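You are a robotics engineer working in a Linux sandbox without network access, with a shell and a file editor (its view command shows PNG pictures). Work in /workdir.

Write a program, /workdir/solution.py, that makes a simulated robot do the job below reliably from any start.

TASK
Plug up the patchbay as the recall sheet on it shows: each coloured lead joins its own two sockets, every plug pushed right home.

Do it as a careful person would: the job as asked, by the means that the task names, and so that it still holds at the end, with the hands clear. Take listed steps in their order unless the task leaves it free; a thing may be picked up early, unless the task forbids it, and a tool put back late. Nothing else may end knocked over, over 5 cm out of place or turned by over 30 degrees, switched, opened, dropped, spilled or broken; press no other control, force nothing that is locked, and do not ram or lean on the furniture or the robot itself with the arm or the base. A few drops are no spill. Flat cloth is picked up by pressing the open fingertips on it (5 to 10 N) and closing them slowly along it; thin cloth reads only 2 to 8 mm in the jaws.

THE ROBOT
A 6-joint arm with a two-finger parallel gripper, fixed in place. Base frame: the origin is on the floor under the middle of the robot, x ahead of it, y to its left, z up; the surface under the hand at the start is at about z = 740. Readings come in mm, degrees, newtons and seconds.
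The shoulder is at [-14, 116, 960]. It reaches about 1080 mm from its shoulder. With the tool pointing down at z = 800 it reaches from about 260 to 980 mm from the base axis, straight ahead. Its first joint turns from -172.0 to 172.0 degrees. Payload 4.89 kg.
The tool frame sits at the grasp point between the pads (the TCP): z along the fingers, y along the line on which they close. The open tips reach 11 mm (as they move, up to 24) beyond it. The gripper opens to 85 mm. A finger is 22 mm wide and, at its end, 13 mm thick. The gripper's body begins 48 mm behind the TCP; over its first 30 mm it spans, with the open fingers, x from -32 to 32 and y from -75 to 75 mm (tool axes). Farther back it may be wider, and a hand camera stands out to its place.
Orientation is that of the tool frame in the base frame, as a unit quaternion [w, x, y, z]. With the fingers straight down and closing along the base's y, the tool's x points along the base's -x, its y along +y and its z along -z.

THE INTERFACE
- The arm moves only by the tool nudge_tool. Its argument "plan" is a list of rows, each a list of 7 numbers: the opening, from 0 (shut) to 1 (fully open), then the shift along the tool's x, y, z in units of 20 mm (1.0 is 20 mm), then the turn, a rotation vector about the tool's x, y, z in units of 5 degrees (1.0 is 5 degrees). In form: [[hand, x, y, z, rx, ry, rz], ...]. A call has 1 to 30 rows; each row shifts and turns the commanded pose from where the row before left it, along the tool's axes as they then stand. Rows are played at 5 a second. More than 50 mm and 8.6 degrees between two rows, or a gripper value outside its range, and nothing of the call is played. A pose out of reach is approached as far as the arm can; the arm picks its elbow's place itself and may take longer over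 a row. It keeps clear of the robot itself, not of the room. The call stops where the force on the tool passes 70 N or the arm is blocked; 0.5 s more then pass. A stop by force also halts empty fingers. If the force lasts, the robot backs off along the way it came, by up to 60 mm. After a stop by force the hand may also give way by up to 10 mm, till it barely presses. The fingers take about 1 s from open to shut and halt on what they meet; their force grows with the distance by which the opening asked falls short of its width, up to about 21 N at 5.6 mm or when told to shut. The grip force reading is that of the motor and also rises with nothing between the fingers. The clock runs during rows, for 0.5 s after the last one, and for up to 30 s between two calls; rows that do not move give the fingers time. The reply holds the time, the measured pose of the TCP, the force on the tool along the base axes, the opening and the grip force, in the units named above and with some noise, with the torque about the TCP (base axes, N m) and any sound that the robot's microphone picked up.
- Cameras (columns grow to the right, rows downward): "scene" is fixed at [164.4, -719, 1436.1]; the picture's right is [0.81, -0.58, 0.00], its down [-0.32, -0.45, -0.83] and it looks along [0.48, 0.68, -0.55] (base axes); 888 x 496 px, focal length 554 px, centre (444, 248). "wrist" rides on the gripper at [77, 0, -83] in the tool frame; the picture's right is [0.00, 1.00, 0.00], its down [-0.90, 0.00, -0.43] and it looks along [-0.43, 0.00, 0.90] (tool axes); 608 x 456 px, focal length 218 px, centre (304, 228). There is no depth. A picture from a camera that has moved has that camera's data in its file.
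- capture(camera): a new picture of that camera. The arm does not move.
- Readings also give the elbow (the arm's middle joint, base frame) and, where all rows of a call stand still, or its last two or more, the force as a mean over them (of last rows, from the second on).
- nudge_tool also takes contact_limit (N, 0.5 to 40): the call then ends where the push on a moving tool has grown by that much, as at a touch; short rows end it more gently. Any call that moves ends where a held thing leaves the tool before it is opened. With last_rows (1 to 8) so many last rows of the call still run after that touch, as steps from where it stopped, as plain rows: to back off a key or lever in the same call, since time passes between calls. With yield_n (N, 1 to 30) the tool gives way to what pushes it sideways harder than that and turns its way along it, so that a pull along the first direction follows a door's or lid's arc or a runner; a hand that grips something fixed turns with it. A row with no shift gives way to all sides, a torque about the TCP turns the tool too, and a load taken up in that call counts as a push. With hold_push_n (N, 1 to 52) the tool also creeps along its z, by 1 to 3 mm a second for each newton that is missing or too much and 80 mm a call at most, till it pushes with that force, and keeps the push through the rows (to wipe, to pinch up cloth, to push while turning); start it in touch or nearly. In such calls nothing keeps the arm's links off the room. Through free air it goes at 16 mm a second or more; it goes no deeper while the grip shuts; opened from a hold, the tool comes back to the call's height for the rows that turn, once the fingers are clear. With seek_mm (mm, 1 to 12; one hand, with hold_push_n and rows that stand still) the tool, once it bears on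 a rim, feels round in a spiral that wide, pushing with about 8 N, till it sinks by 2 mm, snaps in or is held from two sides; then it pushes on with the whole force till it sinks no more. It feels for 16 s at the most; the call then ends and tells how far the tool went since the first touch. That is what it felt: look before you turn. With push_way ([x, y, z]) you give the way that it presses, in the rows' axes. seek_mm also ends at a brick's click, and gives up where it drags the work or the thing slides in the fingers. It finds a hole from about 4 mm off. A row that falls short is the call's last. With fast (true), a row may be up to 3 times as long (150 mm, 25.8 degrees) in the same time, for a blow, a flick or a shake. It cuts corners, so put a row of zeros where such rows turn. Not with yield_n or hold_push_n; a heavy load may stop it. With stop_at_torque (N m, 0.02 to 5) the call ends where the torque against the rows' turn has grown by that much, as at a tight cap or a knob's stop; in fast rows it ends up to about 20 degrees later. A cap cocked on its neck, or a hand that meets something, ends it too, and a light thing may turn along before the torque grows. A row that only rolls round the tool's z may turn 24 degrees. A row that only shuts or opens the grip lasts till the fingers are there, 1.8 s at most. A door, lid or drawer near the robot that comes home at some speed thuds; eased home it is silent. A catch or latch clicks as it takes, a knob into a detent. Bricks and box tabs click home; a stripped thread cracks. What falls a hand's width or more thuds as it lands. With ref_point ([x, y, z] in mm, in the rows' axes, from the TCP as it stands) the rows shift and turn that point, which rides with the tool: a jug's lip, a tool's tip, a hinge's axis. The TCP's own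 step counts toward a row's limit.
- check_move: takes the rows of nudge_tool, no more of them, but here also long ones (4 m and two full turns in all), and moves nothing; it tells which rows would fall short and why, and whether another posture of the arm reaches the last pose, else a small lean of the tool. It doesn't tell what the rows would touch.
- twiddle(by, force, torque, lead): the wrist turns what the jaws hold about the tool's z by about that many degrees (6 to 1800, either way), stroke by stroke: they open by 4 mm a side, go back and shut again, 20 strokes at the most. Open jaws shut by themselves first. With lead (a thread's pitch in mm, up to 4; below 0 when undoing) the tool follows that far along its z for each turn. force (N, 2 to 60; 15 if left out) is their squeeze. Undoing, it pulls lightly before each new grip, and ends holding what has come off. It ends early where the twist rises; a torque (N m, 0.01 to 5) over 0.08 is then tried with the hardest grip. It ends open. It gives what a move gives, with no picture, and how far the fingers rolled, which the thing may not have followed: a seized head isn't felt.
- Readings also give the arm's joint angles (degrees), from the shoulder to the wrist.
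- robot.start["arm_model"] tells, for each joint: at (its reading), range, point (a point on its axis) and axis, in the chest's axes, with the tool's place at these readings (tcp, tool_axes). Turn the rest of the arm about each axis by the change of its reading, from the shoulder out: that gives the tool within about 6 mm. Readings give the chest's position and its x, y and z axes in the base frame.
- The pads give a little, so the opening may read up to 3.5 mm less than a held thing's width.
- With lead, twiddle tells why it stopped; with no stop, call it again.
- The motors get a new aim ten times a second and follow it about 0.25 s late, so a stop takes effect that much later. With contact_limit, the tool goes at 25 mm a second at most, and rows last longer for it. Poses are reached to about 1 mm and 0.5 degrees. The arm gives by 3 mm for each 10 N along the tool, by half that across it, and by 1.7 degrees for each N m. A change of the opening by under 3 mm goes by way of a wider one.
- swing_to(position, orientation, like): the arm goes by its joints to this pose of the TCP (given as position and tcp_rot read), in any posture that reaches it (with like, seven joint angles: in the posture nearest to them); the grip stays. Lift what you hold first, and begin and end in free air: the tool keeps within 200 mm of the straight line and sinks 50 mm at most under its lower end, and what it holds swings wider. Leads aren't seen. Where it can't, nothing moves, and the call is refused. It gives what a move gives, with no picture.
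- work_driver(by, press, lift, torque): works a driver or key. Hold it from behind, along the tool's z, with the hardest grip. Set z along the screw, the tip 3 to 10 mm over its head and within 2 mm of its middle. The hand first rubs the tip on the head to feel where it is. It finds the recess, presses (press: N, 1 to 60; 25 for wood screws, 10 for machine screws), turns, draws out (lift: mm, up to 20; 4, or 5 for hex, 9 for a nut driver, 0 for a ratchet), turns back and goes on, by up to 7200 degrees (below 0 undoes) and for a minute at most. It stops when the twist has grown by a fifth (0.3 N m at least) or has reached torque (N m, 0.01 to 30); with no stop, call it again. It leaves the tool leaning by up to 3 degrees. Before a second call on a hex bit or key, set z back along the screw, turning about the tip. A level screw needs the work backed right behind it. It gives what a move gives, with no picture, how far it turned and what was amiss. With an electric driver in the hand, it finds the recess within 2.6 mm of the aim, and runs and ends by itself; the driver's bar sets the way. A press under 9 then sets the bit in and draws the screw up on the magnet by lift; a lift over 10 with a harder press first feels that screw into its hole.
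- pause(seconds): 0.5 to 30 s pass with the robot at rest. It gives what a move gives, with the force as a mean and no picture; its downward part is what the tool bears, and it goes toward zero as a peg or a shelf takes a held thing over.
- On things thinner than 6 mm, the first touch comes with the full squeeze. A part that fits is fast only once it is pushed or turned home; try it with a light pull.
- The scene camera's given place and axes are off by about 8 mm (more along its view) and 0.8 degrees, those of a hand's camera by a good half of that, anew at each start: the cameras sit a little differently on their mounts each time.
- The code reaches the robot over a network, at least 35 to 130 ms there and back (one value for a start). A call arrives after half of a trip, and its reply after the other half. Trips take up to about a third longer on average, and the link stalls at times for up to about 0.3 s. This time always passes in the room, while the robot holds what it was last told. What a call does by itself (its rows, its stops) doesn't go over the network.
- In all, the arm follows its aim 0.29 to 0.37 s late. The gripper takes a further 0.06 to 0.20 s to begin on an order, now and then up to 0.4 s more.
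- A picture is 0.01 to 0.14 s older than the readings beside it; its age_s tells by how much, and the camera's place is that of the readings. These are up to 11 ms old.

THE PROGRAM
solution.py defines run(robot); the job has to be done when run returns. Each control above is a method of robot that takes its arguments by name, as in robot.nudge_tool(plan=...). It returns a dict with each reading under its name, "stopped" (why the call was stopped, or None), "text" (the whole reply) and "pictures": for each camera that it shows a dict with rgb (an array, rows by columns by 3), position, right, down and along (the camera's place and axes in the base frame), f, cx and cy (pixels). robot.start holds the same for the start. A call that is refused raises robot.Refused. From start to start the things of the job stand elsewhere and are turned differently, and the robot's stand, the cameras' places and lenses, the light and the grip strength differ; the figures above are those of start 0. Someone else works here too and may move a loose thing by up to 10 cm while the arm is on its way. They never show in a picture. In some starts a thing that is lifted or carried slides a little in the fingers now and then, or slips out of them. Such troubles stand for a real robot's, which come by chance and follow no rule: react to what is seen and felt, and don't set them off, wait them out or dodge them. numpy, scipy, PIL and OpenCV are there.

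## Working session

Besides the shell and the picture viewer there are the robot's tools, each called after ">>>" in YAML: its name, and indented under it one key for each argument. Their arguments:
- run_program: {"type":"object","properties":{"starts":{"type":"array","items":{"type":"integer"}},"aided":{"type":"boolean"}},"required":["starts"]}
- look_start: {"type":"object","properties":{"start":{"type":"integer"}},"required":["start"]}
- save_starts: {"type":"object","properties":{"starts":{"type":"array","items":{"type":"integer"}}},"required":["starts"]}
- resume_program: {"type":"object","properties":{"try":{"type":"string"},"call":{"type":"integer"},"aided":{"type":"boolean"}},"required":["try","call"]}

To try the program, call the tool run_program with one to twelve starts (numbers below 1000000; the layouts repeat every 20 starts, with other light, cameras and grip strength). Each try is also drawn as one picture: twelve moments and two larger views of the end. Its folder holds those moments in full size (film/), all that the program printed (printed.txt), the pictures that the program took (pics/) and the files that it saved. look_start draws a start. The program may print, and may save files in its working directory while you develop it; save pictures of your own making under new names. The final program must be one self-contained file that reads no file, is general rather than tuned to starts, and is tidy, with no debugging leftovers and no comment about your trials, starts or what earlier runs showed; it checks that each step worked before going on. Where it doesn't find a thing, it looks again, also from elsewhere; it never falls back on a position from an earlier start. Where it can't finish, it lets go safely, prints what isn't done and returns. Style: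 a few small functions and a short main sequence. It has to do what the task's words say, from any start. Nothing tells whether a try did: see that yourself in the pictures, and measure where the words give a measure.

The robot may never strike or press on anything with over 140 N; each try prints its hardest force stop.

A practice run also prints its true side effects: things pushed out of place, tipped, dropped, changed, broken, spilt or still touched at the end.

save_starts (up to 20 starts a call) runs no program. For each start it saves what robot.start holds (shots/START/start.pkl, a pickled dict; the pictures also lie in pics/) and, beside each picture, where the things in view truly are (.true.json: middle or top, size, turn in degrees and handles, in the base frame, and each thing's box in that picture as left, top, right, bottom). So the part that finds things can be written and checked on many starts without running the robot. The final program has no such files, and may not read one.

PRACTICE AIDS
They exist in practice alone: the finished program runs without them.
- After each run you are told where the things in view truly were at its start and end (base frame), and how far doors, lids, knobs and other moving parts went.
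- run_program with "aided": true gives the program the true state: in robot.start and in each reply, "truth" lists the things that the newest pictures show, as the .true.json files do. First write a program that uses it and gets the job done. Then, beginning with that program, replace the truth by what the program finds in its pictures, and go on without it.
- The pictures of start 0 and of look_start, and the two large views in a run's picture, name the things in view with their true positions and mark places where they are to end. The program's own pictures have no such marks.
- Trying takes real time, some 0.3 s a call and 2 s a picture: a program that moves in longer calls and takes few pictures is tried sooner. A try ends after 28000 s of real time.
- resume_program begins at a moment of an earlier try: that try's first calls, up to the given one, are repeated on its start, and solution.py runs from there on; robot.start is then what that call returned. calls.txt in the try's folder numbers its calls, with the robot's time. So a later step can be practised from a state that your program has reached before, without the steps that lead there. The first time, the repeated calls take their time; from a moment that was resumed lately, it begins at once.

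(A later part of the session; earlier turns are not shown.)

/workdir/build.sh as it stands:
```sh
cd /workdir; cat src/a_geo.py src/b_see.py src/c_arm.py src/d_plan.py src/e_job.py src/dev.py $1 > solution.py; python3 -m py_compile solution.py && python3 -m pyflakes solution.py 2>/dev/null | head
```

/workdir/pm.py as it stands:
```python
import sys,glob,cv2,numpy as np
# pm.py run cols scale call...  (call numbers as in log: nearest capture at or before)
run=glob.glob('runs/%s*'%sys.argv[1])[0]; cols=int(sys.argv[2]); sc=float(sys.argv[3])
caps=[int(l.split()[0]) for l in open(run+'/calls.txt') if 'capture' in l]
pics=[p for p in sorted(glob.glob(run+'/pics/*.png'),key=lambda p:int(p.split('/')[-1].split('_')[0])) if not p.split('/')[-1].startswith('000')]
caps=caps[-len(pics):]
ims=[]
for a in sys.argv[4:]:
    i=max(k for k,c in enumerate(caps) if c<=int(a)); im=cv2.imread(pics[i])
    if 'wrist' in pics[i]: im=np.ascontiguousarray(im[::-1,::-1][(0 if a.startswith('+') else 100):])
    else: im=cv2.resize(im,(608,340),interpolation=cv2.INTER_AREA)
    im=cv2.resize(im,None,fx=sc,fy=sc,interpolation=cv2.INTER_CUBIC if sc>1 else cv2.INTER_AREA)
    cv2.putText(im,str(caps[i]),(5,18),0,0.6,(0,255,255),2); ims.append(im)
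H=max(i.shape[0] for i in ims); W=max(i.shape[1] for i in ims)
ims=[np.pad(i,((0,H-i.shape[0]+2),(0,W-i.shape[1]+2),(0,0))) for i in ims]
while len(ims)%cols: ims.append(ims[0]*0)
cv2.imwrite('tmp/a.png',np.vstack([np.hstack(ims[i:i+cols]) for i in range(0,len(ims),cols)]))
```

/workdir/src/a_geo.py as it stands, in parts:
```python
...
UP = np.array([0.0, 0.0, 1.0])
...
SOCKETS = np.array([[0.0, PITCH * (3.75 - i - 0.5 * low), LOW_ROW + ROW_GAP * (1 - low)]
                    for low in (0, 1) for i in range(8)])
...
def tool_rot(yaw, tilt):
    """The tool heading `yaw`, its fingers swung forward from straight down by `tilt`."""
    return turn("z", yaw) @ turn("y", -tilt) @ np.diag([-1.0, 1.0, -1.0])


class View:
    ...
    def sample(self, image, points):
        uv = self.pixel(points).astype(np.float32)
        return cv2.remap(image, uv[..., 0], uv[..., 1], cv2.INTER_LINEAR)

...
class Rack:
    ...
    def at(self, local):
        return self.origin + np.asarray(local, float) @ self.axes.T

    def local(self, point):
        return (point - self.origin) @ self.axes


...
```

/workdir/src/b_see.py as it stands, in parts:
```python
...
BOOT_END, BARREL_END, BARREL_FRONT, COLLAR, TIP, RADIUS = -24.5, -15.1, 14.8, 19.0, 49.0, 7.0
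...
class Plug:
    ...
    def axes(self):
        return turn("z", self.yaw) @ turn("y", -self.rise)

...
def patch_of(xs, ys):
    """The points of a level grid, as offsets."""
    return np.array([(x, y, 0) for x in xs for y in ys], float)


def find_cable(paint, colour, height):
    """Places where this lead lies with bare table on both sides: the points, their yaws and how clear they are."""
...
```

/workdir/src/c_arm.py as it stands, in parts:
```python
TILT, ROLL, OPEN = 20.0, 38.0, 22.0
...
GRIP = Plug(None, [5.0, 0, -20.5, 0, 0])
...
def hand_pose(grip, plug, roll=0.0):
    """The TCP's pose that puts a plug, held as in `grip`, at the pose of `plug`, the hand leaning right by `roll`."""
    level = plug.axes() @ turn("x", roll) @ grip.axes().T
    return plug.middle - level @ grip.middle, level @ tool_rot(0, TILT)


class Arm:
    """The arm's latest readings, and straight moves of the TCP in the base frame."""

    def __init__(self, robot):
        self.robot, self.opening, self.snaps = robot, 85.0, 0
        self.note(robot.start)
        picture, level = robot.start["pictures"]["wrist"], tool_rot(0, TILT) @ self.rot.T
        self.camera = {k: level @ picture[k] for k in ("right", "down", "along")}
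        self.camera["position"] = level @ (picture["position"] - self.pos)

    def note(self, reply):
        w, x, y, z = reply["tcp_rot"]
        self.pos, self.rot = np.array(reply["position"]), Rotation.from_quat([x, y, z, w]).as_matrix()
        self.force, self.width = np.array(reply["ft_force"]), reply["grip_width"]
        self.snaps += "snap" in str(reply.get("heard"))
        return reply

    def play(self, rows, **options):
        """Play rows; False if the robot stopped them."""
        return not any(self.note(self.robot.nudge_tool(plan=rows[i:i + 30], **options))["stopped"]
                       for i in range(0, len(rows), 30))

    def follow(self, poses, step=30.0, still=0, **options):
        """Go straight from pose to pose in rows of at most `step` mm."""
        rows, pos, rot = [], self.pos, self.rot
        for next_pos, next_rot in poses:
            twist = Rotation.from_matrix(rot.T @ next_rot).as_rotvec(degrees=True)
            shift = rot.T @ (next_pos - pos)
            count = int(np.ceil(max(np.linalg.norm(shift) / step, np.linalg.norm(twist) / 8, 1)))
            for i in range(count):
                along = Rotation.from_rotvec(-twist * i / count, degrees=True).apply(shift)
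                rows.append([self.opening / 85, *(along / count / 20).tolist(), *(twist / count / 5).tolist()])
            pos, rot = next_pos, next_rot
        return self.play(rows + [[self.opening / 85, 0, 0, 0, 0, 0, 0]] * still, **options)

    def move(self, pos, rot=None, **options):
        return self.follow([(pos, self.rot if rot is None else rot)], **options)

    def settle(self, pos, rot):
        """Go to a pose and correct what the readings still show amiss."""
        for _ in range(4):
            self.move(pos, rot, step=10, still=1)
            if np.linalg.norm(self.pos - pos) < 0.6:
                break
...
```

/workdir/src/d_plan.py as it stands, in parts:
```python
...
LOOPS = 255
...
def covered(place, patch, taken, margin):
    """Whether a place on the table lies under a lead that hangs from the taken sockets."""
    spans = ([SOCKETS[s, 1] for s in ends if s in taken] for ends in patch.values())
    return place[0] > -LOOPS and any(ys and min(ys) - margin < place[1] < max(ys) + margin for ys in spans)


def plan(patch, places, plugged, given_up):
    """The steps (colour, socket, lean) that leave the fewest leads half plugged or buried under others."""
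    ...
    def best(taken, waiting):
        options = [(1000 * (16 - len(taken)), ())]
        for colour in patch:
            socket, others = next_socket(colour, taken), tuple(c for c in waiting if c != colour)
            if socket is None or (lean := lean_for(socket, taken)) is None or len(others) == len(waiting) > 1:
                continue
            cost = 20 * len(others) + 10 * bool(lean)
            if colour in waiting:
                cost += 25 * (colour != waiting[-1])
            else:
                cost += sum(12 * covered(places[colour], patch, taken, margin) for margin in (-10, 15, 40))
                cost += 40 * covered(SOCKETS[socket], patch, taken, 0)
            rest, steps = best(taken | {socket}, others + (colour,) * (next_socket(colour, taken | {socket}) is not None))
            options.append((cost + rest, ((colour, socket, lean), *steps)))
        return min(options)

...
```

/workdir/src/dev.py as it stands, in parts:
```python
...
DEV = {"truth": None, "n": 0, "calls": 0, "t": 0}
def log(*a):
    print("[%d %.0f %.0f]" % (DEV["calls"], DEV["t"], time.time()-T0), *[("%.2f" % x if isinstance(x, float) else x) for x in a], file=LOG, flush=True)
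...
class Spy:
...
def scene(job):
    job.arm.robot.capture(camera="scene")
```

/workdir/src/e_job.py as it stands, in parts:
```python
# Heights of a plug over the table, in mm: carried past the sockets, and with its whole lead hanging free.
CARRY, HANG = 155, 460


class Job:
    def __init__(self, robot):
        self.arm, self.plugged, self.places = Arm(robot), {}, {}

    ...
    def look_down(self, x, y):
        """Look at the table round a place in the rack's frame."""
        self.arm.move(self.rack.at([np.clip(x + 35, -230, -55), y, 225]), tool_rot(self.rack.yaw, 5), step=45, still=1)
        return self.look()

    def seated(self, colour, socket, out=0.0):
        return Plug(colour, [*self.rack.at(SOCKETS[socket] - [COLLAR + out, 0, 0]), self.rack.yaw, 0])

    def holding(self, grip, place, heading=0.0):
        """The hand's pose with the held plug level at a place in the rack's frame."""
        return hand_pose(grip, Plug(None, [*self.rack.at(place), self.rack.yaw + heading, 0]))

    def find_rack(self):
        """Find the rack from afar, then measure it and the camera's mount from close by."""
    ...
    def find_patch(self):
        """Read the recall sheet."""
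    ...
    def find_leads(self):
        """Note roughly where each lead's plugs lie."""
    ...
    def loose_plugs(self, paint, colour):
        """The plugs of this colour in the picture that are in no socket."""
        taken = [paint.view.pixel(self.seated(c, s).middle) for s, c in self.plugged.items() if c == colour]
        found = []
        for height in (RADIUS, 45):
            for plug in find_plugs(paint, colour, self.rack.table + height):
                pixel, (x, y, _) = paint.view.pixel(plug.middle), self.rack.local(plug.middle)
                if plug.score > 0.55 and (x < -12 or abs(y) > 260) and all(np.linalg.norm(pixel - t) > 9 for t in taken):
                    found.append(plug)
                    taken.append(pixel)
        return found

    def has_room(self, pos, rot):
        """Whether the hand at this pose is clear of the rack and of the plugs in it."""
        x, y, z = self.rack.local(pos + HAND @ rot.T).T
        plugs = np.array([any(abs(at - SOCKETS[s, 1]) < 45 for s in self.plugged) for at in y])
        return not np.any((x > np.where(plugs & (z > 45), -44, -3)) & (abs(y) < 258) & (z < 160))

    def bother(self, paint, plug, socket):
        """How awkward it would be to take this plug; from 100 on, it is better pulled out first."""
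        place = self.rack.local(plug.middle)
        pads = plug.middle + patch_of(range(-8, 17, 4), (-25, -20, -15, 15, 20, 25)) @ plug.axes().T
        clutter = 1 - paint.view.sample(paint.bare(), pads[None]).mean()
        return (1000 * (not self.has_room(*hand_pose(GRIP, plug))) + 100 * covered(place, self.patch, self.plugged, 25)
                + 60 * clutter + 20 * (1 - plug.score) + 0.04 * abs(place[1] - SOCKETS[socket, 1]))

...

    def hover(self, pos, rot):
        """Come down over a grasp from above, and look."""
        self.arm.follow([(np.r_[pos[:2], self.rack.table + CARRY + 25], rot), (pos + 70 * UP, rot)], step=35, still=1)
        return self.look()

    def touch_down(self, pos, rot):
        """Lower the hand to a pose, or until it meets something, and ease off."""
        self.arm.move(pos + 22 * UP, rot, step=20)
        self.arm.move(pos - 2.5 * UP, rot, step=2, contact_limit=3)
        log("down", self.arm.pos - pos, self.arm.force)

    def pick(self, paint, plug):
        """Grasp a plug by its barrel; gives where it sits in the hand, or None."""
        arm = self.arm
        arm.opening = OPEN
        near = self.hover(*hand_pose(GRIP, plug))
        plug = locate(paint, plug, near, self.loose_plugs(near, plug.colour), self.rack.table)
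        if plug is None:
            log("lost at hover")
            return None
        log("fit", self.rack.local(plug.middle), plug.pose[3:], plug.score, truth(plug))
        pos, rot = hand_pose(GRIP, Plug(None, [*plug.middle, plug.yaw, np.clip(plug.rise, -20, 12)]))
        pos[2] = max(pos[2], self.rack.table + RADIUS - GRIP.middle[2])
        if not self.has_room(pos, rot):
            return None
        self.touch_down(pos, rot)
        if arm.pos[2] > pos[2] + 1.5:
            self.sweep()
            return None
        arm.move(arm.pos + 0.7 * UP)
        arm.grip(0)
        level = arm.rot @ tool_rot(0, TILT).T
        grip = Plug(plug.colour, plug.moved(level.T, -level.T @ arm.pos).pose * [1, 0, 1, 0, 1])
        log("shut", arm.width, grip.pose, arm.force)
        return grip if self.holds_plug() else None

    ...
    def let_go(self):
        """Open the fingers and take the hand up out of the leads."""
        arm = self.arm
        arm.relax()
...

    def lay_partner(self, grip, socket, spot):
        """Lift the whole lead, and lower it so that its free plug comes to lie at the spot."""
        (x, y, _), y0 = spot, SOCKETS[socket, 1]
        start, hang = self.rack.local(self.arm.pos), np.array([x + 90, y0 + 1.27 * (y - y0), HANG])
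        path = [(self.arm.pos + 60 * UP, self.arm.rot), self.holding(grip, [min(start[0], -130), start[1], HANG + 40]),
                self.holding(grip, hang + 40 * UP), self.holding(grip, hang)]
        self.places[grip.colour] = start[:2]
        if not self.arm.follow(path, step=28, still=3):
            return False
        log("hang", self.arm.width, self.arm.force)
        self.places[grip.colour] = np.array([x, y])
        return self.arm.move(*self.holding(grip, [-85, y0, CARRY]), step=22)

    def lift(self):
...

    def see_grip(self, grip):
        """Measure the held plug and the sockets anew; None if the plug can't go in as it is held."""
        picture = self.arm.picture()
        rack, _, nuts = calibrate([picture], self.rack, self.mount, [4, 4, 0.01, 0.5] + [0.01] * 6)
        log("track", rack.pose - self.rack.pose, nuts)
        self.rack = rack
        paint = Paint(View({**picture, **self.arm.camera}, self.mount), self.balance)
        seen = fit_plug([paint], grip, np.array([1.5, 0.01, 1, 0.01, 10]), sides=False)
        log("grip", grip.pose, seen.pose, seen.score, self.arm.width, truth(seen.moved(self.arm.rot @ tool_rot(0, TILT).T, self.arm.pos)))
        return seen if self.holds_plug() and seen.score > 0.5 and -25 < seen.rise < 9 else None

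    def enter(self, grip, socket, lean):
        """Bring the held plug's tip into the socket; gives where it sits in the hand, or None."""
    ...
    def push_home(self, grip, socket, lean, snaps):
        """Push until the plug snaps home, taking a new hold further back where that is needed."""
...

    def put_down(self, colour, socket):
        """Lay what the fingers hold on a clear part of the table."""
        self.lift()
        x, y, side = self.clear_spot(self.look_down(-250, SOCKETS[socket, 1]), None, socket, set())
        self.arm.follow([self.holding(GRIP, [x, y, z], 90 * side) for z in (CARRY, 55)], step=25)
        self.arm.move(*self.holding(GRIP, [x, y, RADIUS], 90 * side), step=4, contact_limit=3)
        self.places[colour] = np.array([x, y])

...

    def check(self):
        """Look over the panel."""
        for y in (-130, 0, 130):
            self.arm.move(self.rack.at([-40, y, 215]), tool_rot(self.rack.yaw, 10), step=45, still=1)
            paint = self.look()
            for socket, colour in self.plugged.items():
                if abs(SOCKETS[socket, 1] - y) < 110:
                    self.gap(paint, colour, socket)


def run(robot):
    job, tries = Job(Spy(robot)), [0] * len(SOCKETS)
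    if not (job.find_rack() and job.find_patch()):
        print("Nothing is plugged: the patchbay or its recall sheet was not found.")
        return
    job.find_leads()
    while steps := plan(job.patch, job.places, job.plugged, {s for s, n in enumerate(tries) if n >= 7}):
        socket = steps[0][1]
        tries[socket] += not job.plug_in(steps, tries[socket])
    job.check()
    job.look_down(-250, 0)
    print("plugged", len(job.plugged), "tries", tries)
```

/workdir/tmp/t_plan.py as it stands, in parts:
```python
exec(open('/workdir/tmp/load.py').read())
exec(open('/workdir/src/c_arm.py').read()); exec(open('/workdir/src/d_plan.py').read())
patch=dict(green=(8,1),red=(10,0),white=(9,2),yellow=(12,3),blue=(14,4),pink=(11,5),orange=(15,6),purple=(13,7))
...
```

View /workdir/tmp/a.png

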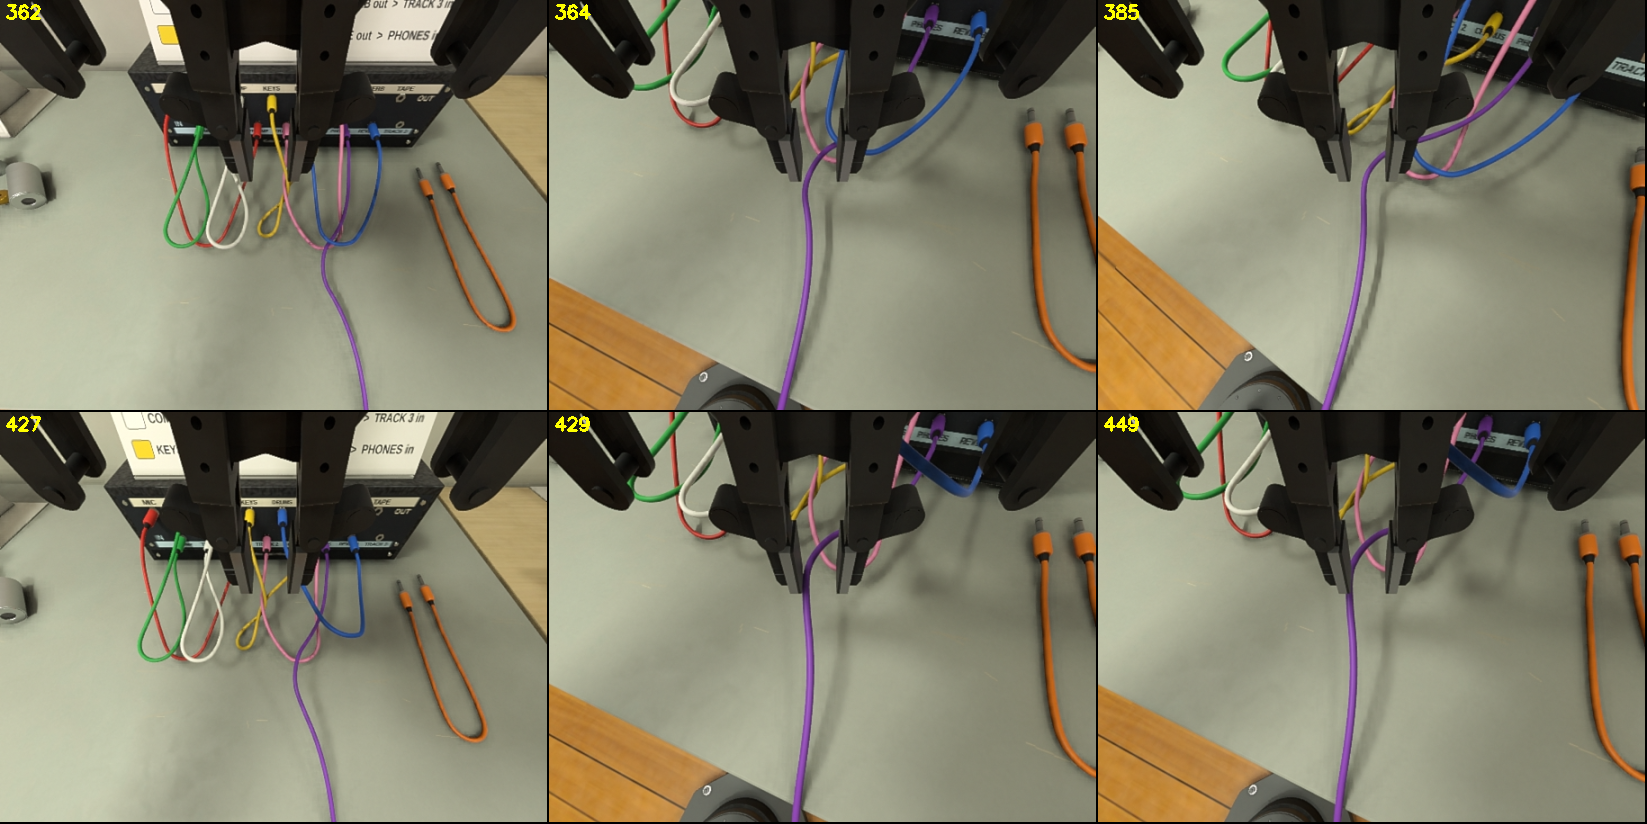

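```bash
cd /workdir; python3 - <<'E'
s=open('src/c_arm.py').read()
s=s.replace('''class Arm:
''','''def wrist_at(pos, rot):
    """Where the arm's wrist is at this pose, from the first joint's axis at shoulder height."""
    return pos - 242 * rot[:, 2] - [60, 0, 960]


def in_reach(pos, rot):
    """The position, drawn in toward the robot if the arm can't stretch that far."""
    wrist = wrist_at(pos, rot)
    most = np.hypot(100 + np.sqrt(805 ** 2 - wrist[2] ** 2), 134)
    return pos - max(1 - most / np.hypot(*wrist[:2]), 0) * wrist * [1, 1, 0]


def can_reach(pos, rot):
    """Whether the pose is within the arm's stretch and the range of its last joint."""
    x, y, _ = wrist_at(pos, rot)
    twist = np.arctan2(-rot[0, 1], rot[1, 1]) - np.arctan2(y, x) + np.arctan2(134, np.hypot(x, y))
    return np.allclose(in_reach(pos, rot), pos) and np.hypot(*pos[:2]) > 290 and abs(np.degrees(twist)) < 165


class Arm:
''')
a=s.index('    def play(self'); b=s.index('    def move(self')
s=s[:a]+'''    def play(self, rows, **options):
        """Play rows; False if the robot stopped them."""
        return not self.note(self.robot.nudge_tool(plan=rows, **options))["stopped"]

    def follow(self, poses, step=30.0, still=0, **options):
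        """Go straight from pose to pose in rows of at most `step` mm; False if stopped or fallen short."""
        rows, ends, pos, rot = [], [], self.pos, self.rot
        for next_pos, next_rot in poses:
            way = in_reach(next_pos, next_rot) - pos
            twist = Rotation.from_matrix(rot.T @ next_rot).as_rotvec(degrees=True)
            count = int(np.ceil(max(np.linalg.norm(way) / step, np.linalg.norm(twist) / 8, 1)))
            for i in range(count):
                along = Rotation.from_rotvec(-twist * i / count, degrees=True).apply(rot.T @ way)
                rows.append([self.opening / 85, *(along / count / 20).tolist(), *(twist / count / 5).tolist()])
                ends.append(pos + way * (i + 1) / count)
            pos, rot = pos + way, next_rot
        rows += [[self.opening / 85, 0, 0, 0, 0, 0, 0]] * still
        ends += [pos] * still
        for i in range(0, len(rows), 30):
            if not self.play(rows[i:i + 30], **options) or np.linalg.norm(self.pos - ends[:i + 30][-1]) > 15:
                log("   SHORT", self.pos, ends[:i + 30][-1], DEV["text"][-200:].replace("\\n", " ")) if not options else None
                return False
        return True

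'''+s[b:]
open('src/c_arm.py','w').write(s)

s=open('src/d_plan.py').read()
s=s.replace('''"""Whether a place on the table lies under a lead that hangs from the taken sockets."""''','''"""How many of the leads that hang from the taken sockets pass over a place on the table."""''')
s=s.replace("return place[0] > -LOOPS and any(ys and min(ys) - margin < place[1] < max(ys) + margin for ys in spans)","return sum(place[0] > -LOOPS and min(ys) - margin < place[1] < max(ys) + margin for ys in spans if ys)")
s=s.replace('''                cost += sum(12 * covered(places[colour], patch, taken, margin) for margin in (-10, 15, 40))
                cost += 40 * covered(SOCKETS[socket], patch, taken, 0)
''','''                cost += sum(10 * covered(places[colour], patch, taken, margin) ** 0.5 for margin in (0, 20, 40))
                cost += 40 * covered(SOCKETS[socket], patch, taken, 0)
''')
open('src/d_plan.py','w').write(s)

s=open('src/e_job.py').read()
s=s.replace("self.arm, self.plugged, self.places = Arm(robot), {}, {}","self.arm, self.plugged, self.places, self.missed = Arm(robot), {}, {}, []")
s=s.replace("np.clip(x + 35, -230, -55)","np.clip(x + 35, -310, -55)")
s=s.replace("plug.score > 0.55 and (x < -12","plug.score > 0.6 and (x < -12")
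s=s.replace('''        """Whether the hand at this pose is clear of the rack and of the plugs in it."""''','''        """Whether the hand can take this pose, clear of the rack and of the plugs in it."""''')
s=s.replace("        return not np.any((x > np.where","        return can_reach(pos, rot) and not np.any((x > np.where")
a=s.index('    def bother(self'); b=s.index('    def hover(self')
s=s[:a]+'''    def bother(self, paint, plug):
        """How awkward it would be to take this plug; from BURIED on, it is better pulled out first."""
        place = self.rack.local(plug.middle)
        if not self.has_room(*hand_pose(GRIP, plug)):
            return np.inf
        pads = plug.middle + patch_of(range(-8, 17, 4), (-25, -20, -15, 15, 20, 25)) @ plug.axes().T
        clutter = 1 - paint.view.sample(paint.bare(), pads[None]).mean()
        return (BURIED * bool(covered(place, self.patch, self.plugged, 25)) + 100 * clutter + 80 * (1 - plug.score)
                + 0.1 * np.linalg.norm(place[:2] - self.places[plug.colour]))

    def search(self, colour):
        """Look for the lead's loose plugs, first where it was last known."""
        x, y = self.places[colour]
        for dx, dy in [(0, 0), (-110, -0.3 * y), (-50, 220), (-50, -220)]:
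            paint = self.look_down(x + dx, np.clip(y + dy, -430, 400))
            plugs = sorted(self.loose_plugs(paint, colour), key=lambda p: -p.score)[:2]
            log("search", (round(x + dx), round(y + dy)), [(self.rack.local(p.middle).round(), int(p.yaw), round(float(p.score), 2), np.round(self.bother(paint, p))) for p in plugs])
            if plugs:
                return paint, plugs
        return None, []

    def clear_spot(self, paint, colour, socket, side, later=frozenset()):
        """The cost and place of the best spot on that side of the socket for a plug to lie while `later` is plugged."""
        bare, y0 = paint.bare(but=colour), SOCKETS[socket, 1]
        next_up = [self.places[c] for c, ends in self.patch.items() if set(ends) & later and c != colour]

        def cost(x, y):
            around = self.rack.at([x, y, 3] + patch_of(range(-50, 51, 3), side * np.arange(-40, 66, 3)))
            clutter = 1 - paint.view.sample(bare, around[None]).mean()
            buried = sum(bool(covered((x + 15, y), self.patch, {*self.plugged, *later}, m)) for m in (35, 60))
            across = sum(min(y, y0) - 50 < at[1] < max(y, y0) + 50 for at in next_up)
            return 150 * clutter + 50 * buried + 40 * across + 0.1 * abs(x + 220) + 0.5 * max(abs(y) - 310, 0)

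        return min((cost(x, y), (x, y)) for x in range(-280, -179, 20) for y in y0 + side * np.array([150, 170, 190]))

    def choose(self, paint, plugs, zone, steps):
        """The handiest plug and its bother; for a lead's first plug also the spot to lay its other one on.

        A lead lies down tidily only toward the side that it is already bent to."""
        colour, socket, _ = steps[0]
        later = {socket, *(s for _, s, _ in takewhile(lambda step: step[0] != colour, steps[1:]))}
        spots = {side: self.clear_spot(zone, colour, socket, side, later) for side in (1, -1)} if zone else {0: (0, None)}
        options = [(np.inf, np.inf, None, None)]
        for plug in plugs:
            bent, bother = sum((p.middle - plug.middle) @ plug.side for p in plugs), self.bother(paint, plug)
            options += [(bother + cost + 70 * (bent * side < 0), bother, plug, spot) for side, (cost, spot) in spots.items()]
        log("spots", spots, "->", min(options, key=lambda option: option[0])[::3])
        return min(options, key=lambda option: option[0])[1:]

'''+s[b:]
s=s.replace("CARRY, HANG = 155, 460\n","CARRY, HANG = 155, 460\nBURIED = 200\n")
s=s.replace('''        pos[2] = max(pos[2], self.rack.table + RADIUS - GRIP.middle[2])
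''','')
s=s.replace("if arm.pos[2] > pos[2] + 1.5:","if arm.pos[2] > max(pos[2], self.rack.table + RADIUS - GRIP.middle[2]) + 2.5:")
a=s.index('    def lay_partner(self'); b=s.index('    def see_grip(self')
s=s[:a]+'''    def lift(self, gently=False):
        options = dict(step=5, contact_limit=4) if gently else dict(step=22)
        return self.arm.move(np.r_[self.arm.pos[:2], self.rack.table + CARRY + 20], **options)

    def lay_partner(self, grip, socket, spot):
        """Lift the whole lead, and lower it so that its free plug comes to lie at the spot."""
        (x, y), y0 = spot, SOCKETS[socket, 1]
        start, hang = self.rack.local(self.arm.pos), np.array([x + 80, y0 + 1.08 * (y - y0), HANG])
        path = [[np.clip(start[0], -200, -130), start[1], HANG + 40], hang + 40 * UP, hang]
        if not self.arm.follow([self.holding(grip, place) for place in path], step=28, still=3):
            return False
        self.places[grip.colour] = np.array(spot)
        return self.arm.move(*self.holding(grip, [-85, y0, CARRY]), step=22)

'''+s[b:]
a=s.index('    def put_down(self'); b=s.index('    def check(self')
s=s[:a]+'''    def spot_beside(self, paint, colour, socket):
        """The best spot on either side of a socket, and that side."""
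        return min((*self.clear_spot(paint, colour, socket, side), side) for side in (1, -1))[1:]

    def put_down(self, colour, socket):
        """Lay what the fingers hold on a clear part of the table."""
        self.lift(gently=True)
        spot, side = self.spot_beside(self.look_down(-260, SOCKETS[socket, 1]), None, socket)
        self.arm.follow([self.holding(GRIP, [*spot, z], 90 * side) for z in (CARRY, 55)], step=25)
        self.arm.move(*self.holding(GRIP, [*spot, RADIUS], 90 * side), step=4, contact_limit=3)
        self.places[colour] = np.array(spot)

    def cable_grasp(self, paint, colour, miss, heading):
        """The hand's pose for a clear stretch of the cable, where `miss` of its place is least; or None."""
        points, yaws, scores = find_cable(paint, colour, self.rack.table + 2.5)
        good = (scores > 0.3) & (np.hypot(*points.T[:2]) > 300) & (self.rack.local(points)[:, 0] < -110)
        for place in self.missed[-3:]:
            good &= np.linalg.norm(points - place, axis=1) > 45
        if not good.any():
            return None
        points, yaws, scores = points[good], yaws[good], scores[good]
        i = np.argmax(scores - 0.008 * miss(points))
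        log("cable", self.rack.local(points[i]), yaws[i], scores[i])
        return points[i] + 21.5 * UP, tool_rot((yaws[i] - heading + 90) % 180 - 90 + heading, 0)

    def take_cable(self, zone, colour, miss):
        arm = self.arm
        arm.opening = OPEN
        if not (rough := self.cable_grasp(zone, colour, miss, self.rack.yaw)):
            return False
        near = self.hover(*rough)
        grasp = self.cable_grasp(near, colour, lambda points: np.linalg.norm(points - rough[0], axis=1), near.view.yaw)
        if grasp:
            self.touch_down(*grasp)
            arm.grip(0)
            log("cable shut", arm.width, self.rack.local(arm.pos))
        if not (grasp and 1.5 < arm.width < 8):
            self.missed.append(rough[0])
        return grasp and 1.5 < arm.width < 8

    def move_lead(self, colour):
        """Draw an unplugged lead out by its bend, and lay it down beside the rack."""
        arm, rack, plugs = self.arm, self.rack, self.rack.at([*self.places[colour], 0])
        if self.take_cable(self.look_down(-290, self.places[colour][1]), colour, lambda points: off_far_end(points, plugs)):
            others = [self.places[c][1] for c in self.patch if c != colour and c not in self.plugged.values()]
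            y = max((315, -315), key=lambda y: min((abs(y - other) for other in others), default=0))
            across = tool_rot(rack.yaw + 90 * np.sign(-arm.rot[:, 0] @ rack.axes[:, 1]), 0)
            path = [(-240, rack.local(arm.pos)[1], 440), (-200, y, 440), (-20, y, 390), (-50, y, 310), (-230, y, 210)]
            if arm.follow([(arm.pos + 280 * UP, arm.rot)] + [(rack.at(p), across) for p in path], step=28):
                arm.move(rack.at([-300, y, 45]), step=22)
                self.places[colour] = np.array([-90, y])
            else:
                arm.move(rack.at([-260, rack.local(arm.pos)[1], 45]), step=22)

    def free_end(self, colour, socket, plug):
        """Draw the free end of a half plugged lead to a clear spot, its plug pointing away from the socket."""
        arm, rack, anchor = self.arm, self.rack, self.seated(colour, socket).middle
        zone = self.look_down(-300, SOCKETS[socket, 1])
        if self.take_cable(zone, colour, lambda points: np.linalg.norm(points - plug.middle, axis=1) if plug
                           else off_far_end(points, anchor)):
            (x, y), side = self.spot_beside(zone, colour, socket)
            onward = plug.middle - arm.pos if plug else arm.pos - anchor
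            rot = tool_rot(rack.yaw + 90 * side * np.sign(-arm.rot[:, 0] @ onward), 0)
            path = [(arm.pos + 150 * UP, arm.rot), (rack.at([x, y, 170]), rot), (rack.at([x, y - 80 * side, 60]), rot)]
            arm.follow(path, step=5, contact_limit=4)
            arm.move(np.r_[arm.pos[:2], rack.table + 45], step=5, contact_limit=4)
            self.places[colour] = np.array([x, y])

    def plug_in(self, steps, before):
        """Try the first of the steps; tells what came of it, as `before` does for the earlier tries."""
        colour, socket, lean = steps[0]
        log("==", colour, socket, lean, before)
        anchor = next((s for s, c in self.plugged.items() if c == colour), None)
        zone = self.look_down(-260, SOCKETS[socket, 1]) if anchor is None else None
        paint, plugs = self.search(colour)
        bother, plug, spot = self.choose(paint, plugs, zone, steps)
        if plugs:
            self.places[colour] = self.rack.local((plug or plugs[0]).middle)[:2]
        if not plug or bother >= BURIED and before[-2:] != ["pulled"] * 2 or before[-3:] == ["missed"] * 3:
            if anchor is None:
                self.move_lead(colour)
            else:
                self.free_end(colour, anchor, plugs[0] if plugs else None)
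            log("pulled", self.rack.local(self.arm.pos), self.arm.width, self.arm.force)
            return "pulled"
        grip, snaps = self.pick(paint, plug), self.arm.snaps
        if grip and self.lift(gently=bother >= BURIED) and (not spot or self.lay_partner(grip, socket, spot)):
            held = self.enter(grip, socket, lean)
            if held and self.push_home(held, socket, lean, snaps):
                self.plugged[socket] = colour
                return "home"
        if grip and self.arm.opening == 0 and self.arm.width > 1.5:
            scene(self)
            self.put_down(colour, socket)
        return "missed"

'''+s[b:]
a=s.index('def run(robot)')
s=s[:a]+'''def run(robot):
    job, tries = Job(Spy(robot)), [[] for _ in SOCKETS]
    if not (job.find_rack() and job.find_patch()):
        print("Nothing is plugged: the patchbay or its recall sheet was not found.")
        return
    job.find_leads()
    while steps := plan(job.patch, job.places, job.plugged, {s for s, made in enumerate(tries) if len(made) >= 7}):
        socket = steps[0][1]
        tries[socket].append(job.plug_in(steps, tries[socket]))
        job.let_go()
    job.check()
    job.look_down(-250, 0)
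    print("plugged", len(job.plugged), "tries", {s: t for s, t in enumerate(tries) if t != ["home"]})
'''
open('src/e_job.py','w').write(s)
s=open('src/b_see.py').read()
s+='''

def off_far_end(points, root):
    """How far each point of a cable is from the place just short of its farthest reach from `root`."""
    reach = np.linalg.norm(points - root, axis=1)
    return abs(reach - reach.max() + 18)
'''
open('src/b_see.py','w').write(s)
E
sh build.sh; python3 tmp/t_plan.py | cut -c1-150; python3 - <<'E'
import json,glob,numpy as np
for s in range(20):
    T=json.load(open(glob.glob('/workdir/shots/%d/pics/*scene.true.json'%s)[0]))
    P=np.array([t['centre'] for t in T if 'plug' in t['name']]); print(s,P[:,0].min(),P[:,0].max(),P[:,1].max(),end=' | ')
E
```

```text
9 [ 661. -108.  740.    7.] [389, 287, 234, 114, 12, -78, -196, -296] Wv W^ Gv G^ Rvr R^ Pv Yv****** Y^ P^ Vvr Bv***** B^ V^ Ovr* O^ 7.1 0.9
21 [ 702. -109.  739.   -1.] [377, 268, 147, 43, -51, -151, -214, -375] Wv W^ Gv G^ Rvr R^ Yv* Pv P^ Y^ Vvr Bv****** B^ V^ Ovr O^ 5.3 0.4
22 [ 669. -110.  739.   -7.] [324, 188, 130, 13, -59, -154, -243, -376] Wv W^ Gv G^ Rvr* R^ Yv Pv P^ Y^ Vvr Bv**** B^ V^ Ovr O^ 4.8 0.4
23 [ 666. -213.  740.   -0.] [393, 260, 156, 49, -86, -150, -218, -313] Wv W^ Gv G^ Rvr R^ Yv* Pv P^ Y^ Vvr Bv*** B^ V^ Ovr O^ 4.9 0.5
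24 [ 876. -175.  739.    1.] [356, 250, 161, 64, -5, -135, -200, -340] Wv W^ Gv G^ Rvr R^ Pv Yv*** Y^ P^ Vvr Bv****** B^ V^ Ovr* O^ 5.0 0.4
26 [728. -61. 739.  -9.] [336, 180, 60, -43, -131, -201, -311, -404] Wv W^ Gv G^ Rvr** R^ Pv Yv Y^ P^ Vvr Bv B^ V^ Ovr O^ 7.0 0.7
27 [ 766. -160.  739.   -2.] [306, 187, 77, -12, -108, -185, -297, -380] Wv W^ Gv G^ Rvr* R^ Yv Pv P^ Y^ Vvr Bv* B^ V^ Ovr O^ 7.2 0.4
32 [670.  -3. 740.  -9.] [296, 175, 62, -48, -126, -205, -369, -403] Wv W^ Gv G^ Rvr** R^ Pv Yv Y^ P^ Vvr Bv* B^ V^ Ovr O^ 4.4 0.4
34 [697. -62. 740.   1.] [373, 391, 224, 120, -2, -77, -190, -305] Wv W^ Gv G^ Rvr R^ Pv Yv****** Y^ P^ Vvr Bv****** B^ V^ Ovr* O^ 5.5 0.4
36 [ 649. -208.  739.    1.] [413, 231, 240, 101, 7, -109, -181, -310] Wv W^ Gv G^ Rvr R^ Pv Yv****** Y^ P^ Vvr Bv***** B^ V^ Ovr*** O^ 5.4 0.5
37 [ 748. -222.  739.   -1.] [344, 298, 163, 54, -45, -123, -214, -337] Wv W^ Gv G^ Rvr R^ Pv Yv*** Y^ P^ Vvr Bv***** B^ V^ Ovr O^ 5.0 0.4
39 [737. -59. 740.   1.] [346, 258, 179, 49, -62, -116, -298, -331] Wv W^ Gv G^ Rvr R^ Yv* Pv P^ Y^ Vvr Bv**** B^ V^ Ovr O^ 4.7 0.4
[array([-199.,  327.,  285.]), array([-198.,  108.,  280.]), array([-194., -112.,  285.]), array([-201., -335.,  280.])]Traceback (most recent call last):
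  File "<stdin>", line 4, in <module>
TypeError: string indices must be integers, not 'str'
```

>>> run_program:
  starts: [44]
  aided: true

```text
start 44: the program ran to its end; ended at 730 s after 374 calls; force stops 0; side effects: none; picture: runs/012_start44/film.png
truly, at the start (base frame, mm): green patch lead middle [712.0, 128.0, 743.0]; green jack plug middle [823.0, 200.0, 747.0], turned -66.0 degrees; green jack plug middle [856.0, 167.0, 747.0], turned -66.0 degrees; red patch lead middle [615.0, 32.0, 743.0]; red jack plug middle [749.0, 95.0, 747.0], turned -70.0 degrees; red jack plug middle [744.0, 56.0, 747.0], turned -71.0 degrees; white patch lead middle [668.0, -34.0, 743.0]; white jack plug middle [795.0, 5.0, 747.0], turned -83.0 degrees; white jack plug middle [816.0, -37.0, 747.0], turned -83.0 degrees; yellow patch lead middle [612.0, -156.0, 744.0]; yellow jack plug middle [745.0, -87.0, 747.0], turned -71.0 degrees; yellow jack plug middle [741.0, -135.0, 747.0], turned -72.0 degrees; blue patch lead middle [630.0, -195.0, 745.0]; blue jack plug middle [762.0, -183.0, 747.0], turned -91.0 degrees; blue jack plug middle [775.0, -220.0, 747.0], turned -92.0 degrees; pink patch lead middle [654.0, -299.0, 743.0]
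truly, at the end (base frame, mm): green patch lead middle [731.0, -28.0, 812.0]; green jack plug middle [866.0, -33.0, 852.0], turned -89.0 degrees; green jack plug middle [865.0, -7.0, 802.0], turned -88.0 degrees; red patch lead middle [738.0, -44.0, 790.0]; red jack plug middle [865.0, 19.0, 852.0], turned -89.0 degrees; red jack plug middle [868.0, -111.0, 802.0], turned -88.0 degrees; white patch lead middle [733.0, -81.0, 810.0]; white jack plug middle [867.0, -85.0, 852.0], turned -89.0 degrees; white jack plug middle [867.0, -59.0, 802.0], turned -88.0 degrees; yellow patch lead middle [739.0, -161.0, 801.0]; yellow jack plug middle [870.0, -215.0, 802.0], turned 91.0 degrees; yellow jack plug middle [868.0, -137.0, 852.0], turned 91.0 degrees; blue patch lead middle [743.0, -246.0, 795.0]; blue jack plug middle [870.0, -189.0, 852.0], turned -90.0 degrees; blue jack plug middle [873.0, -319.0, 802.0], turned -89.0 degrees; pink patch lead middle [743.0, -222.0, 790.0]
plugged 16 tries {12: ['pulled', 'home'], 14: ['pulled', 'home']}
```

>>> run_program:
  starts: [56]
  aided: true

```text
start 56: the program ran to its end; ended at 748 s after 397 calls; force stops 0; side effects: none; picture: runs/013_start56/film.png
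truly, at the start (base frame, mm): green patch lead middle [486.0, 275.0, 743.0]; green jack plug middle [615.0, 242.0, 747.0], turned -114.0 degrees; green jack plug middle [612.0, 195.0, 747.0], turned -114.0 degrees; red patch lead middle [311.0, 9.0, 744.0]; red jack plug middle [456.0, 52.0, 747.0], turned -81.0 degrees; red jack plug middle [442.0, -16.0, 747.0], turned -89.0 degrees; white patch lead middle [434.0, 51.0, 743.0]; white jack plug middle [569.0, 49.0, 747.0], turned -99.0 degrees; white jack plug middle [572.0, 6.0, 747.0], turned -95.0 degrees; yellow patch lead middle [443.0, -65.0, 743.0]; yellow jack plug middle [589.0, -98.0, 747.0], turned -115.0 degrees; yellow jack plug middle [556.0, -131.0, 747.0], turned -115.0 degrees; blue patch lead middle [414.0, -213.0, 743.0]; blue jack plug middle [543.0, -181.0, 747.0], turned -86.0 degrees; blue jack plug middle [562.0, -224.0, 747.0], turned -86.0 degrees; pink patch lead middle [399.0, -308.0, 743.0]
truly, at the end (base frame, mm): green patch lead middle [507.0, -57.0, 803.0]; green jack plug middle [639.0, -66.0, 852.0], turned -89.0 degrees; green jack plug middle [639.0, -40.0, 802.0], turned -88.0 degrees; red patch lead middle [514.0, -71.0, 815.0]; red jack plug middle [641.0, -144.0, 802.0], turned -89.0 degrees; red jack plug middle [638.0, -14.0, 852.0], turned -88.0 degrees; white patch lead middle [511.0, -92.0, 803.0]; white jack plug middle [641.0, -118.0, 852.0], turned -89.0 degrees; white jack plug middle [640.0, -92.0, 802.0], turned -88.0 degrees; yellow patch lead middle [519.0, -210.0, 794.0]; yellow jack plug middle [642.0, -170.0, 852.0], turned 92.0 degrees; yellow jack plug middle [644.0, -248.0, 802.0], turned 91.0 degrees; blue patch lead middle [524.0, -290.0,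 799.0]; blue jack plug middle [646.0, -352.0, 802.0], turned -89.0 degrees; blue jack plug middle [643.0, -222.0, 852.0], turned -88.0 degrees; pink patch lead middle [513.0, -252.0, 795.0]
plugged 16 tries {12: ['pulled', 'home'], 14: ['pulled', 'home']}
```

```bash
cd /workdir; ls -ld --time-style=full-iso runs/01[23]*/* | grep -E "log.txt|film.png|solution"; cat > lg.sh <<'E'
# short view of a log
grep -vE "\] (track|down|gap|spots|fit|shut|enter) " runs/$1*/log.txt | sed -E 's/array|np.float64//g; s/ T err.*//; s/ +/ /g' | cut -c1-${2:-170}
E
sh lg.sh 012
```

```text
-rw-r--r-- 1 agent agent 1549194 1970-01-01 00:00:00.000000000 +0000 runs/012_start44/film.png
-rw-r--r-- 1 agent agent   14788 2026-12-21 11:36:51.857900981 +0000 runs/012_start44/log.txt
-rw-r--r-- 1 agent agent   46166 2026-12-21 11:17:09.262773478 +0000 runs/012_start44/solution.py
-rw-r--r-- 1 agent agent 1552494 1970-01-01 00:00:00.000000000 +0000 runs/013_start56/film.png
-rw-r--r-- 1 agent agent   14831 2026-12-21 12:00:54.129900981 +0000 runs/013_start56/log.txt
-rw-r--r-- 1 agent agent   46166 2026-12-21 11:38:01.766069640 +0000 runs/013_start56/solution.py
[2 2 5] far [ 878.9 -174. 740.8 1.4] 16
[10 15 20] rack [ 876.3 -175.9 740. 1.4] [-0.6 -1.3 -1.4 -0. -0.2 -0. ] 16
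[16 26 31] places {'red': ([-135., 251.]), 'orange': ([-101., -224.]), 'yellow': ([-143., 65.]), 'green': ([-40., 355.]), 'blue': ([-121., -22.]), 'purple': ([ -65., -341
[16 26 32] == white 9 0.00 []
[20 31 38] search (-78, 160) [(([-67., 139., 7.]), 4, 0.93, (8.0)), (([-90., 181., 7.]), 4, 0.92, (9.0))]
[31 56 68] grip [ 5.9 -0. -19.3 -0. 0.1] [ 5.9 -0. -19. 0. 2.1] 1.00 14.00
[36 68 86] push [ 1. -0.1 -0.2] [-0.7 0.3 -0.3] 1
[38 71 90] == white 2 0.00 []
[40 73 93] search (-260, 307) [(([-267., 295., 7.]), 100, 0.81, (27.0)), (([-34., 590., 45.]), 116, 0.64, (84.0))]
[49 92 122] grip [ 5.1 -0. -23.1 0. -0.3] [ 4.8 -0. -23. 0. 0.5] 0.73 13.40
[53 103 143] push [-0.1 -0.2 0.2] [-1.1 -0.4 -0.2] 1
[55 106 146] == green 8 0.00 []
[59 110 151] search (-40, 355) [(([-55., 371., 7.]), 20, 0.86, (14.0)), (([-23., 337., 7.]), 20, 0.85, (15.0))]
[70 132 186] grip [ 4.5 0. -21.3 -0. -0.1] [ 5.8 -0. -20.6 0. 2.2] 1.00 14.10
[73 142 208] push [ 1.9 0. -0.3] [-14.4 2.5 0.8] 1
[76 147 216] == green 1 0.00 []
[78 149 219] search (-220, 319) [(([-271., 334., 7.]), 100, 0.9, (14.0))]
[87 167 246] grip [ 6. -0. -19.8 -0. -0.1] [ 6. -0. -19.6 0. -0.5] 1.00 13.60
[90 176 269] push [-0.1 0. -0.1] [-1.2 0.1 -1. ] 1
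[92 179 272] == red 10 38.00 []
[96 184 277] search (-135, 251) [(([-138., 231., 7.]), 20, 1.0, (2.0)), (([-131., 270., 7.]), 20, 0.99, (3.0))]
[107 207 310] grip [ 4.4 -0. -20.1 0. -0.2] [ 4. 0. -20. -0. -2.1] 0.87 13.90
[111 218 339] push [ 0.4 -0.8 -0.3] [-1.3 1.6 -0.4] 1
[113 221 343] == red 0 0.00 []
[115 224 346] search (-220, 255) [(([-223., 253., 7.]), 92, 0.92, (7.0))]
[124 241 378] grip [ 5.6 0. -19.3 0. 0. ] [ 5.5 0. -19.3 -0. -0.2] 0.87 14.00
[130 254 406] push [-0.9 -0.3 0.7] [-0.2 0.6 0.5] 1
[132 257 409] == pink 11 0.00 []
[136 261 414] search (-89, -116) [(([ -88., -115., 7.]), -4, 0.99, (1.0)), (([-109., -157., 7.]), -4, 0.96, (8.0))]
[147 284 447] grip [ 6.5 0. -20.7 0. -0.1] [ 7. -0. -20.7 0. -0.5] 1.00 13.90 None
[153 296 480] push [ 2.2 -0.4 -0.6] [-15.5 3.8 0.8] 1
[156 302 485] == yellow 12 0.00 []
[160 305 490] search (-143, 65) [(([-144., 41., 7.]), 20, 0.79, (236.0))]
[162 307 492] cable [-326.1 -18.1 2.5] 0 0.74935055
[164 310 495] cable [-319.9 -18.1 2.5] 10 0.74668163
[167 316 502] cable shut 4.50 [-321. -19.1 29. ]
[170 330 532] pulled [-300.1 316.5 44.4] 4.50 [ 0.7 0.6 -0.5]
[172 334 534] == yellow 12 0.00 ['pulled']
[176 340 541] search (-90, 315) [(([-61., 345., 7.]), 12, 0.98, (6.0)), (([-197., 470., 7.]), 68, 0.65, (47.0))]
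[187 364 576] grip [ 3.3 -0. -19.2 -0. 0.1] [ 3.4 -0. -18.9 0. 2.6] 0.93 13.80
[192 375 615] push [ 1.1 0.3 -0.2] [-0.3 -2.1 -0.8] 1
[194 378 618] == yellow 3 0.00 []
[196 381 621] search (-280, 131) [(([-260., 106., 7.]), 100, 0.94, (8.0))]
[205 399 662] grip [ 3.7 0. -19.3 0. -0. ] [ 4.1 -0. -19.2 0. 1.6] 0.93 13.50
[209 409 683] push [-0.4 0.2 0.6] [-0.6 -1.2 -0.8] 1
[211 412 685] == pink 5 0.00 []
[213 414 688] search (-220, -137) []
[215 416 690] search (-330, -96) [(([-268., -145., 7.]), -92, 0.87, (15.0))]
[224 433 714] grip [ 5.8 -0. -18.6 -0. -0.3] [ 6. -0. -18.8 0. -0.2] 0.93 13.90 None
[227 443 734] push [ 0.3 -0.1 0.7] [-0.2 0.4 -1.1] 1
[229 445 736] == purple 13 38.00 []
[233 450 741] search (-65, -341) [(([ -80., -360., 7.]), -20, 0.97, (5.0)), (([ -48., -324., 7.]), -20, 0.97, (5.0))]
[244 474 770] grip [ 6.7 -0. -19.3 -0. -0.2] [ 7.2 -0. -19.2 0. 0.7] 1.00 14.00 None
[248 484 793] push [ 1.3 0.1 -0.4] [-16.1 1.5 4.4] 1
[251 489 801] == blue 14 0.00 []
[255 493 805] search (-121, -22) [(([-120., -37., 7.]), -4, 0.66, (230.0))]
[257 495 808] cable [-324.3 22.6 2.5] 10 1.0
[259 497 811] cable [-323.4 23.5 2.5] 10 0.99835
[262 504 815] cable shut 4.50 [-323.6 23.7 24.2]
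[265 518 836] pulled [-300.3 317. 44.8] 4.50 [-0.9 0.1 -0.1]
[267 522 838] == blue 14 0.00 ['pulled']
[271 528 843] search (-90, 315) [(([-123., 459., 7.]), 44, 0.9, (22.0)), (([-168., 430., 7.]), 12, 0.79, (43.0))]
[283 555 872] grip [ 5.9 0. -18. -0. 0.2] [ 6.4 -0. -16.5 0. 3.2] 0.80 13.80
[286 564 892] push [-1.1 0.2 1.1] [-0.5 0.3 0.6] 1
[288 568 894] == blue 4 0.00 []
[290 570 896] search (-280, 47) [(([-290., 19., 7.]), 124, 0.99, (4.0))]
[299 589 924] grip [ 3.4 0. -19.6 0. -0.1] [ 3.7 -0. -19.2 0. 1.4] 0.93 14.00
[305 602 955] push [-0.5 0.3 0.6] [-0.7 -1. 1.5] 1
[307 605 958] == purple 7 0.00 []
[309 607 960] search (-220, -261) [(([-226., -230., 7.]), -84, 0.85, (40.0))]
[318 624 988] grip [ 6.1 -0. -18.5 0. 0.1] [ 6.2 -0. -18.4 0. 1.8] 1.00 13.80 None
[323 636 1014] push [ 0.6 -0.3 0.3] [-17.2 3.1 1.7] 1
[326 640 1020] == orange 15 38.00 []
[330 644 1025] search (-101, -224) [(([-108., -200., 7.]), 4, 1.0, (2.0)), (([ -93., -245., 7.]), -4, 0.94, (7.0))]
[341 669 1054] grip [ 4.9 0. -19.6 -0. 0.1] [ 5.1 -0. -19.3 0. 1.2] 0.93 14.00 None
[345 680 1084] push [ 1. 0. -0.1] [-1.3 0. -0.8] 1
[347 684 1091] == orange 6 0.00 []
[349 686 1096] search (-280, -45) [(([-285., -33., 7.]), 108, 0.95, (5.0))]
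[358 705 1131] grip [ 5.3 -0. -18.8 0. 0.3] [ 5.5 -0. -19. 0. 2.3] 1.00 13.90 None
[364 718 1167] push [-0.4 0.3 0.4] [-1.3 -2.2 -1.2] 1
```

```bash
cd /workdir; sh lg.sh 013 | grep -vE "\] (grip|push) "; python3 pm.py 012 3 0.9 40 158 176 196 213 253 271 290 309; cp tmp/a.png tmp/b.png
```

```text
[2 2 4] far [ 640. -203. 740.5 1.5] 16
[10 14 21] rack [ 649.8 -209.2 739.2 1.4] [-5.6 1.9 9.8 -0.1 -0.1 0.1] 14
[16 24 34] places {'red': ([-208., 231.]), 'orange': ([-138., -203.]), 'yellow': ([-87., 101.]), 'green': ([-39., 435.]), 'blue': ([-109., 7.]), 'purple': ([-145., -311.]
[16 24 34] == white 9 0.00 []
[20 31 41] search (-85, 241) [(([-85., 217., 7.]), -4, 1.0, (2.0)), (([-87., 262., 7.]), -12, 0.97, (4.0))]
[39 71 95] == white 2 0.00 []
[41 73 98] search (-260, 307) [(([-214., 288., 7.]), 84, 0.84, (17.0))]
[58 106 144] == green 8 0.00 []
[62 111 148] search (-39, 435) [(([-36., 456., 7.]), -28, 0.83, (16.0)), (([-40., 409., 7.]), -28, 0.78, (20.0))]
[87 157 203] == green 1 0.00 []
[89 159 206] search (-220, 319) [(([-205., 330., 7.]), 76, 0.91, (9.0))]
[106 191 266] == red 10 38.00 []
[110 195 270] search (-208, 231) [(([-175., 265., 7.]), 4, 0.99, (5.0)), (([-205., 194., 7.]), -4, 0.99, (31.0))]
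[129 235 344] == red 0 0.00 []
[131 237 347] search (-220, -105) [(([-241., -49., 7.]), -92, 0.93, (12.0))]
[147 269 405] == pink 11 0.00 []
[151 273 411] search (-129, -111) [(([-139., -131., 7.]), -4, 1.0, (3.0)), (([-118., -91., 7.]), -4, 0.98, (4.0))]
[169 312 482] == yellow 12 0.00 []
[173 316 488] search (-87, 101) []
[175 317 491] search (-197, 71) [(([-104., 84., 7.]), -28, 0.84, (230.0))]
[177 319 493] cable [-267.4 192.2 2.5] 0 0.9982613
[179 322 496] cable [-266.9 191.5 2.5] -10 1.0
[182 328 503] cable shut 4.20 [-266.4 191.5 25.1]
[185 340 537] pulled [-301.4 316.2 45.3] 4.20 [ 0.5 -0.2 -0.5]
[187 344 542] == yellow 12 0.00 ['pulled']
[191 350 550] search (-90, 315) [(([-93., 276., 7.]), -12, 1.0, (4.0)), (([-138., 177., 7.]), -36, 1.0, (215.0))]
[211 393 638] == yellow 3 0.00 []
[213 396 641] search (-220, -229) [(([-222., -205., 7.]), -84, 0.92, (9.0))]
[230 429 705] == pink 5 0.00 []
[232 431 708] search (-220, -137) [(([-257., -149., 7.]), -92, 0.95, (8.0))]
[250 466 781] == purple 13 38.00 []
[254 470 787] search (-145, -311) [(([-149., -288., 7.]), 28, 0.93, (8.0)), (([-143., -334., 7.]), 28, 0.91, (10.0))]
[270 506 846] == blue 14 0.00 []
[274 510 851] search (-109, 7) []
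[276 512 854] search (-219, 5) [(([-118., 29., 7.]), 4, 0.94, (242.0))]
[278 513 856] cable [-308.3 -23.7 2.5] -10 0.9972079
[280 515 859] cable [-308.7 -22.6 2.5] -20 1.0
[283 522 865] cable shut 4.60 [-307.8 -21.6 25. ]
[286 536 899] pulled [-300.6 316.2 44.9] 4.60 [ 0. -0.3 -0.7]
[288 539 903] == blue 14 0.00 ['pulled']
[292 546 910] search (-90, 315) [(([-83., 307., 7.]), -4, 0.98, (3.0)), (([-133., 191., 7.]), -28, 0.98, (215.0))]
[312 590 1002] == blue 4 0.00 []
[314 592 1005] search (-280, -293) [(([-271., -317., 7.]), -100, 0.95, (6.0))]
[329 624 1086] == purple 7 0.00 []
[331 626 1089] search (-220, -281) [(([-209., -284., 7.]), -76, 0.98, (3.0))]
[347 657 1171] == orange 15 38.00 []
[351 660 1177] search (-138, -203) [(([-149., -181., 7.]), 4, 1.0, (202.0)), (([-130., -224., 7.]), 4, 0.97, (5.0))]
[370 701 1274] == orange 6 0.00 []
[372 703 1278] search (-280, -45) [(([-265., -31., 7.]), 100, 0.93, (7.0))]
```

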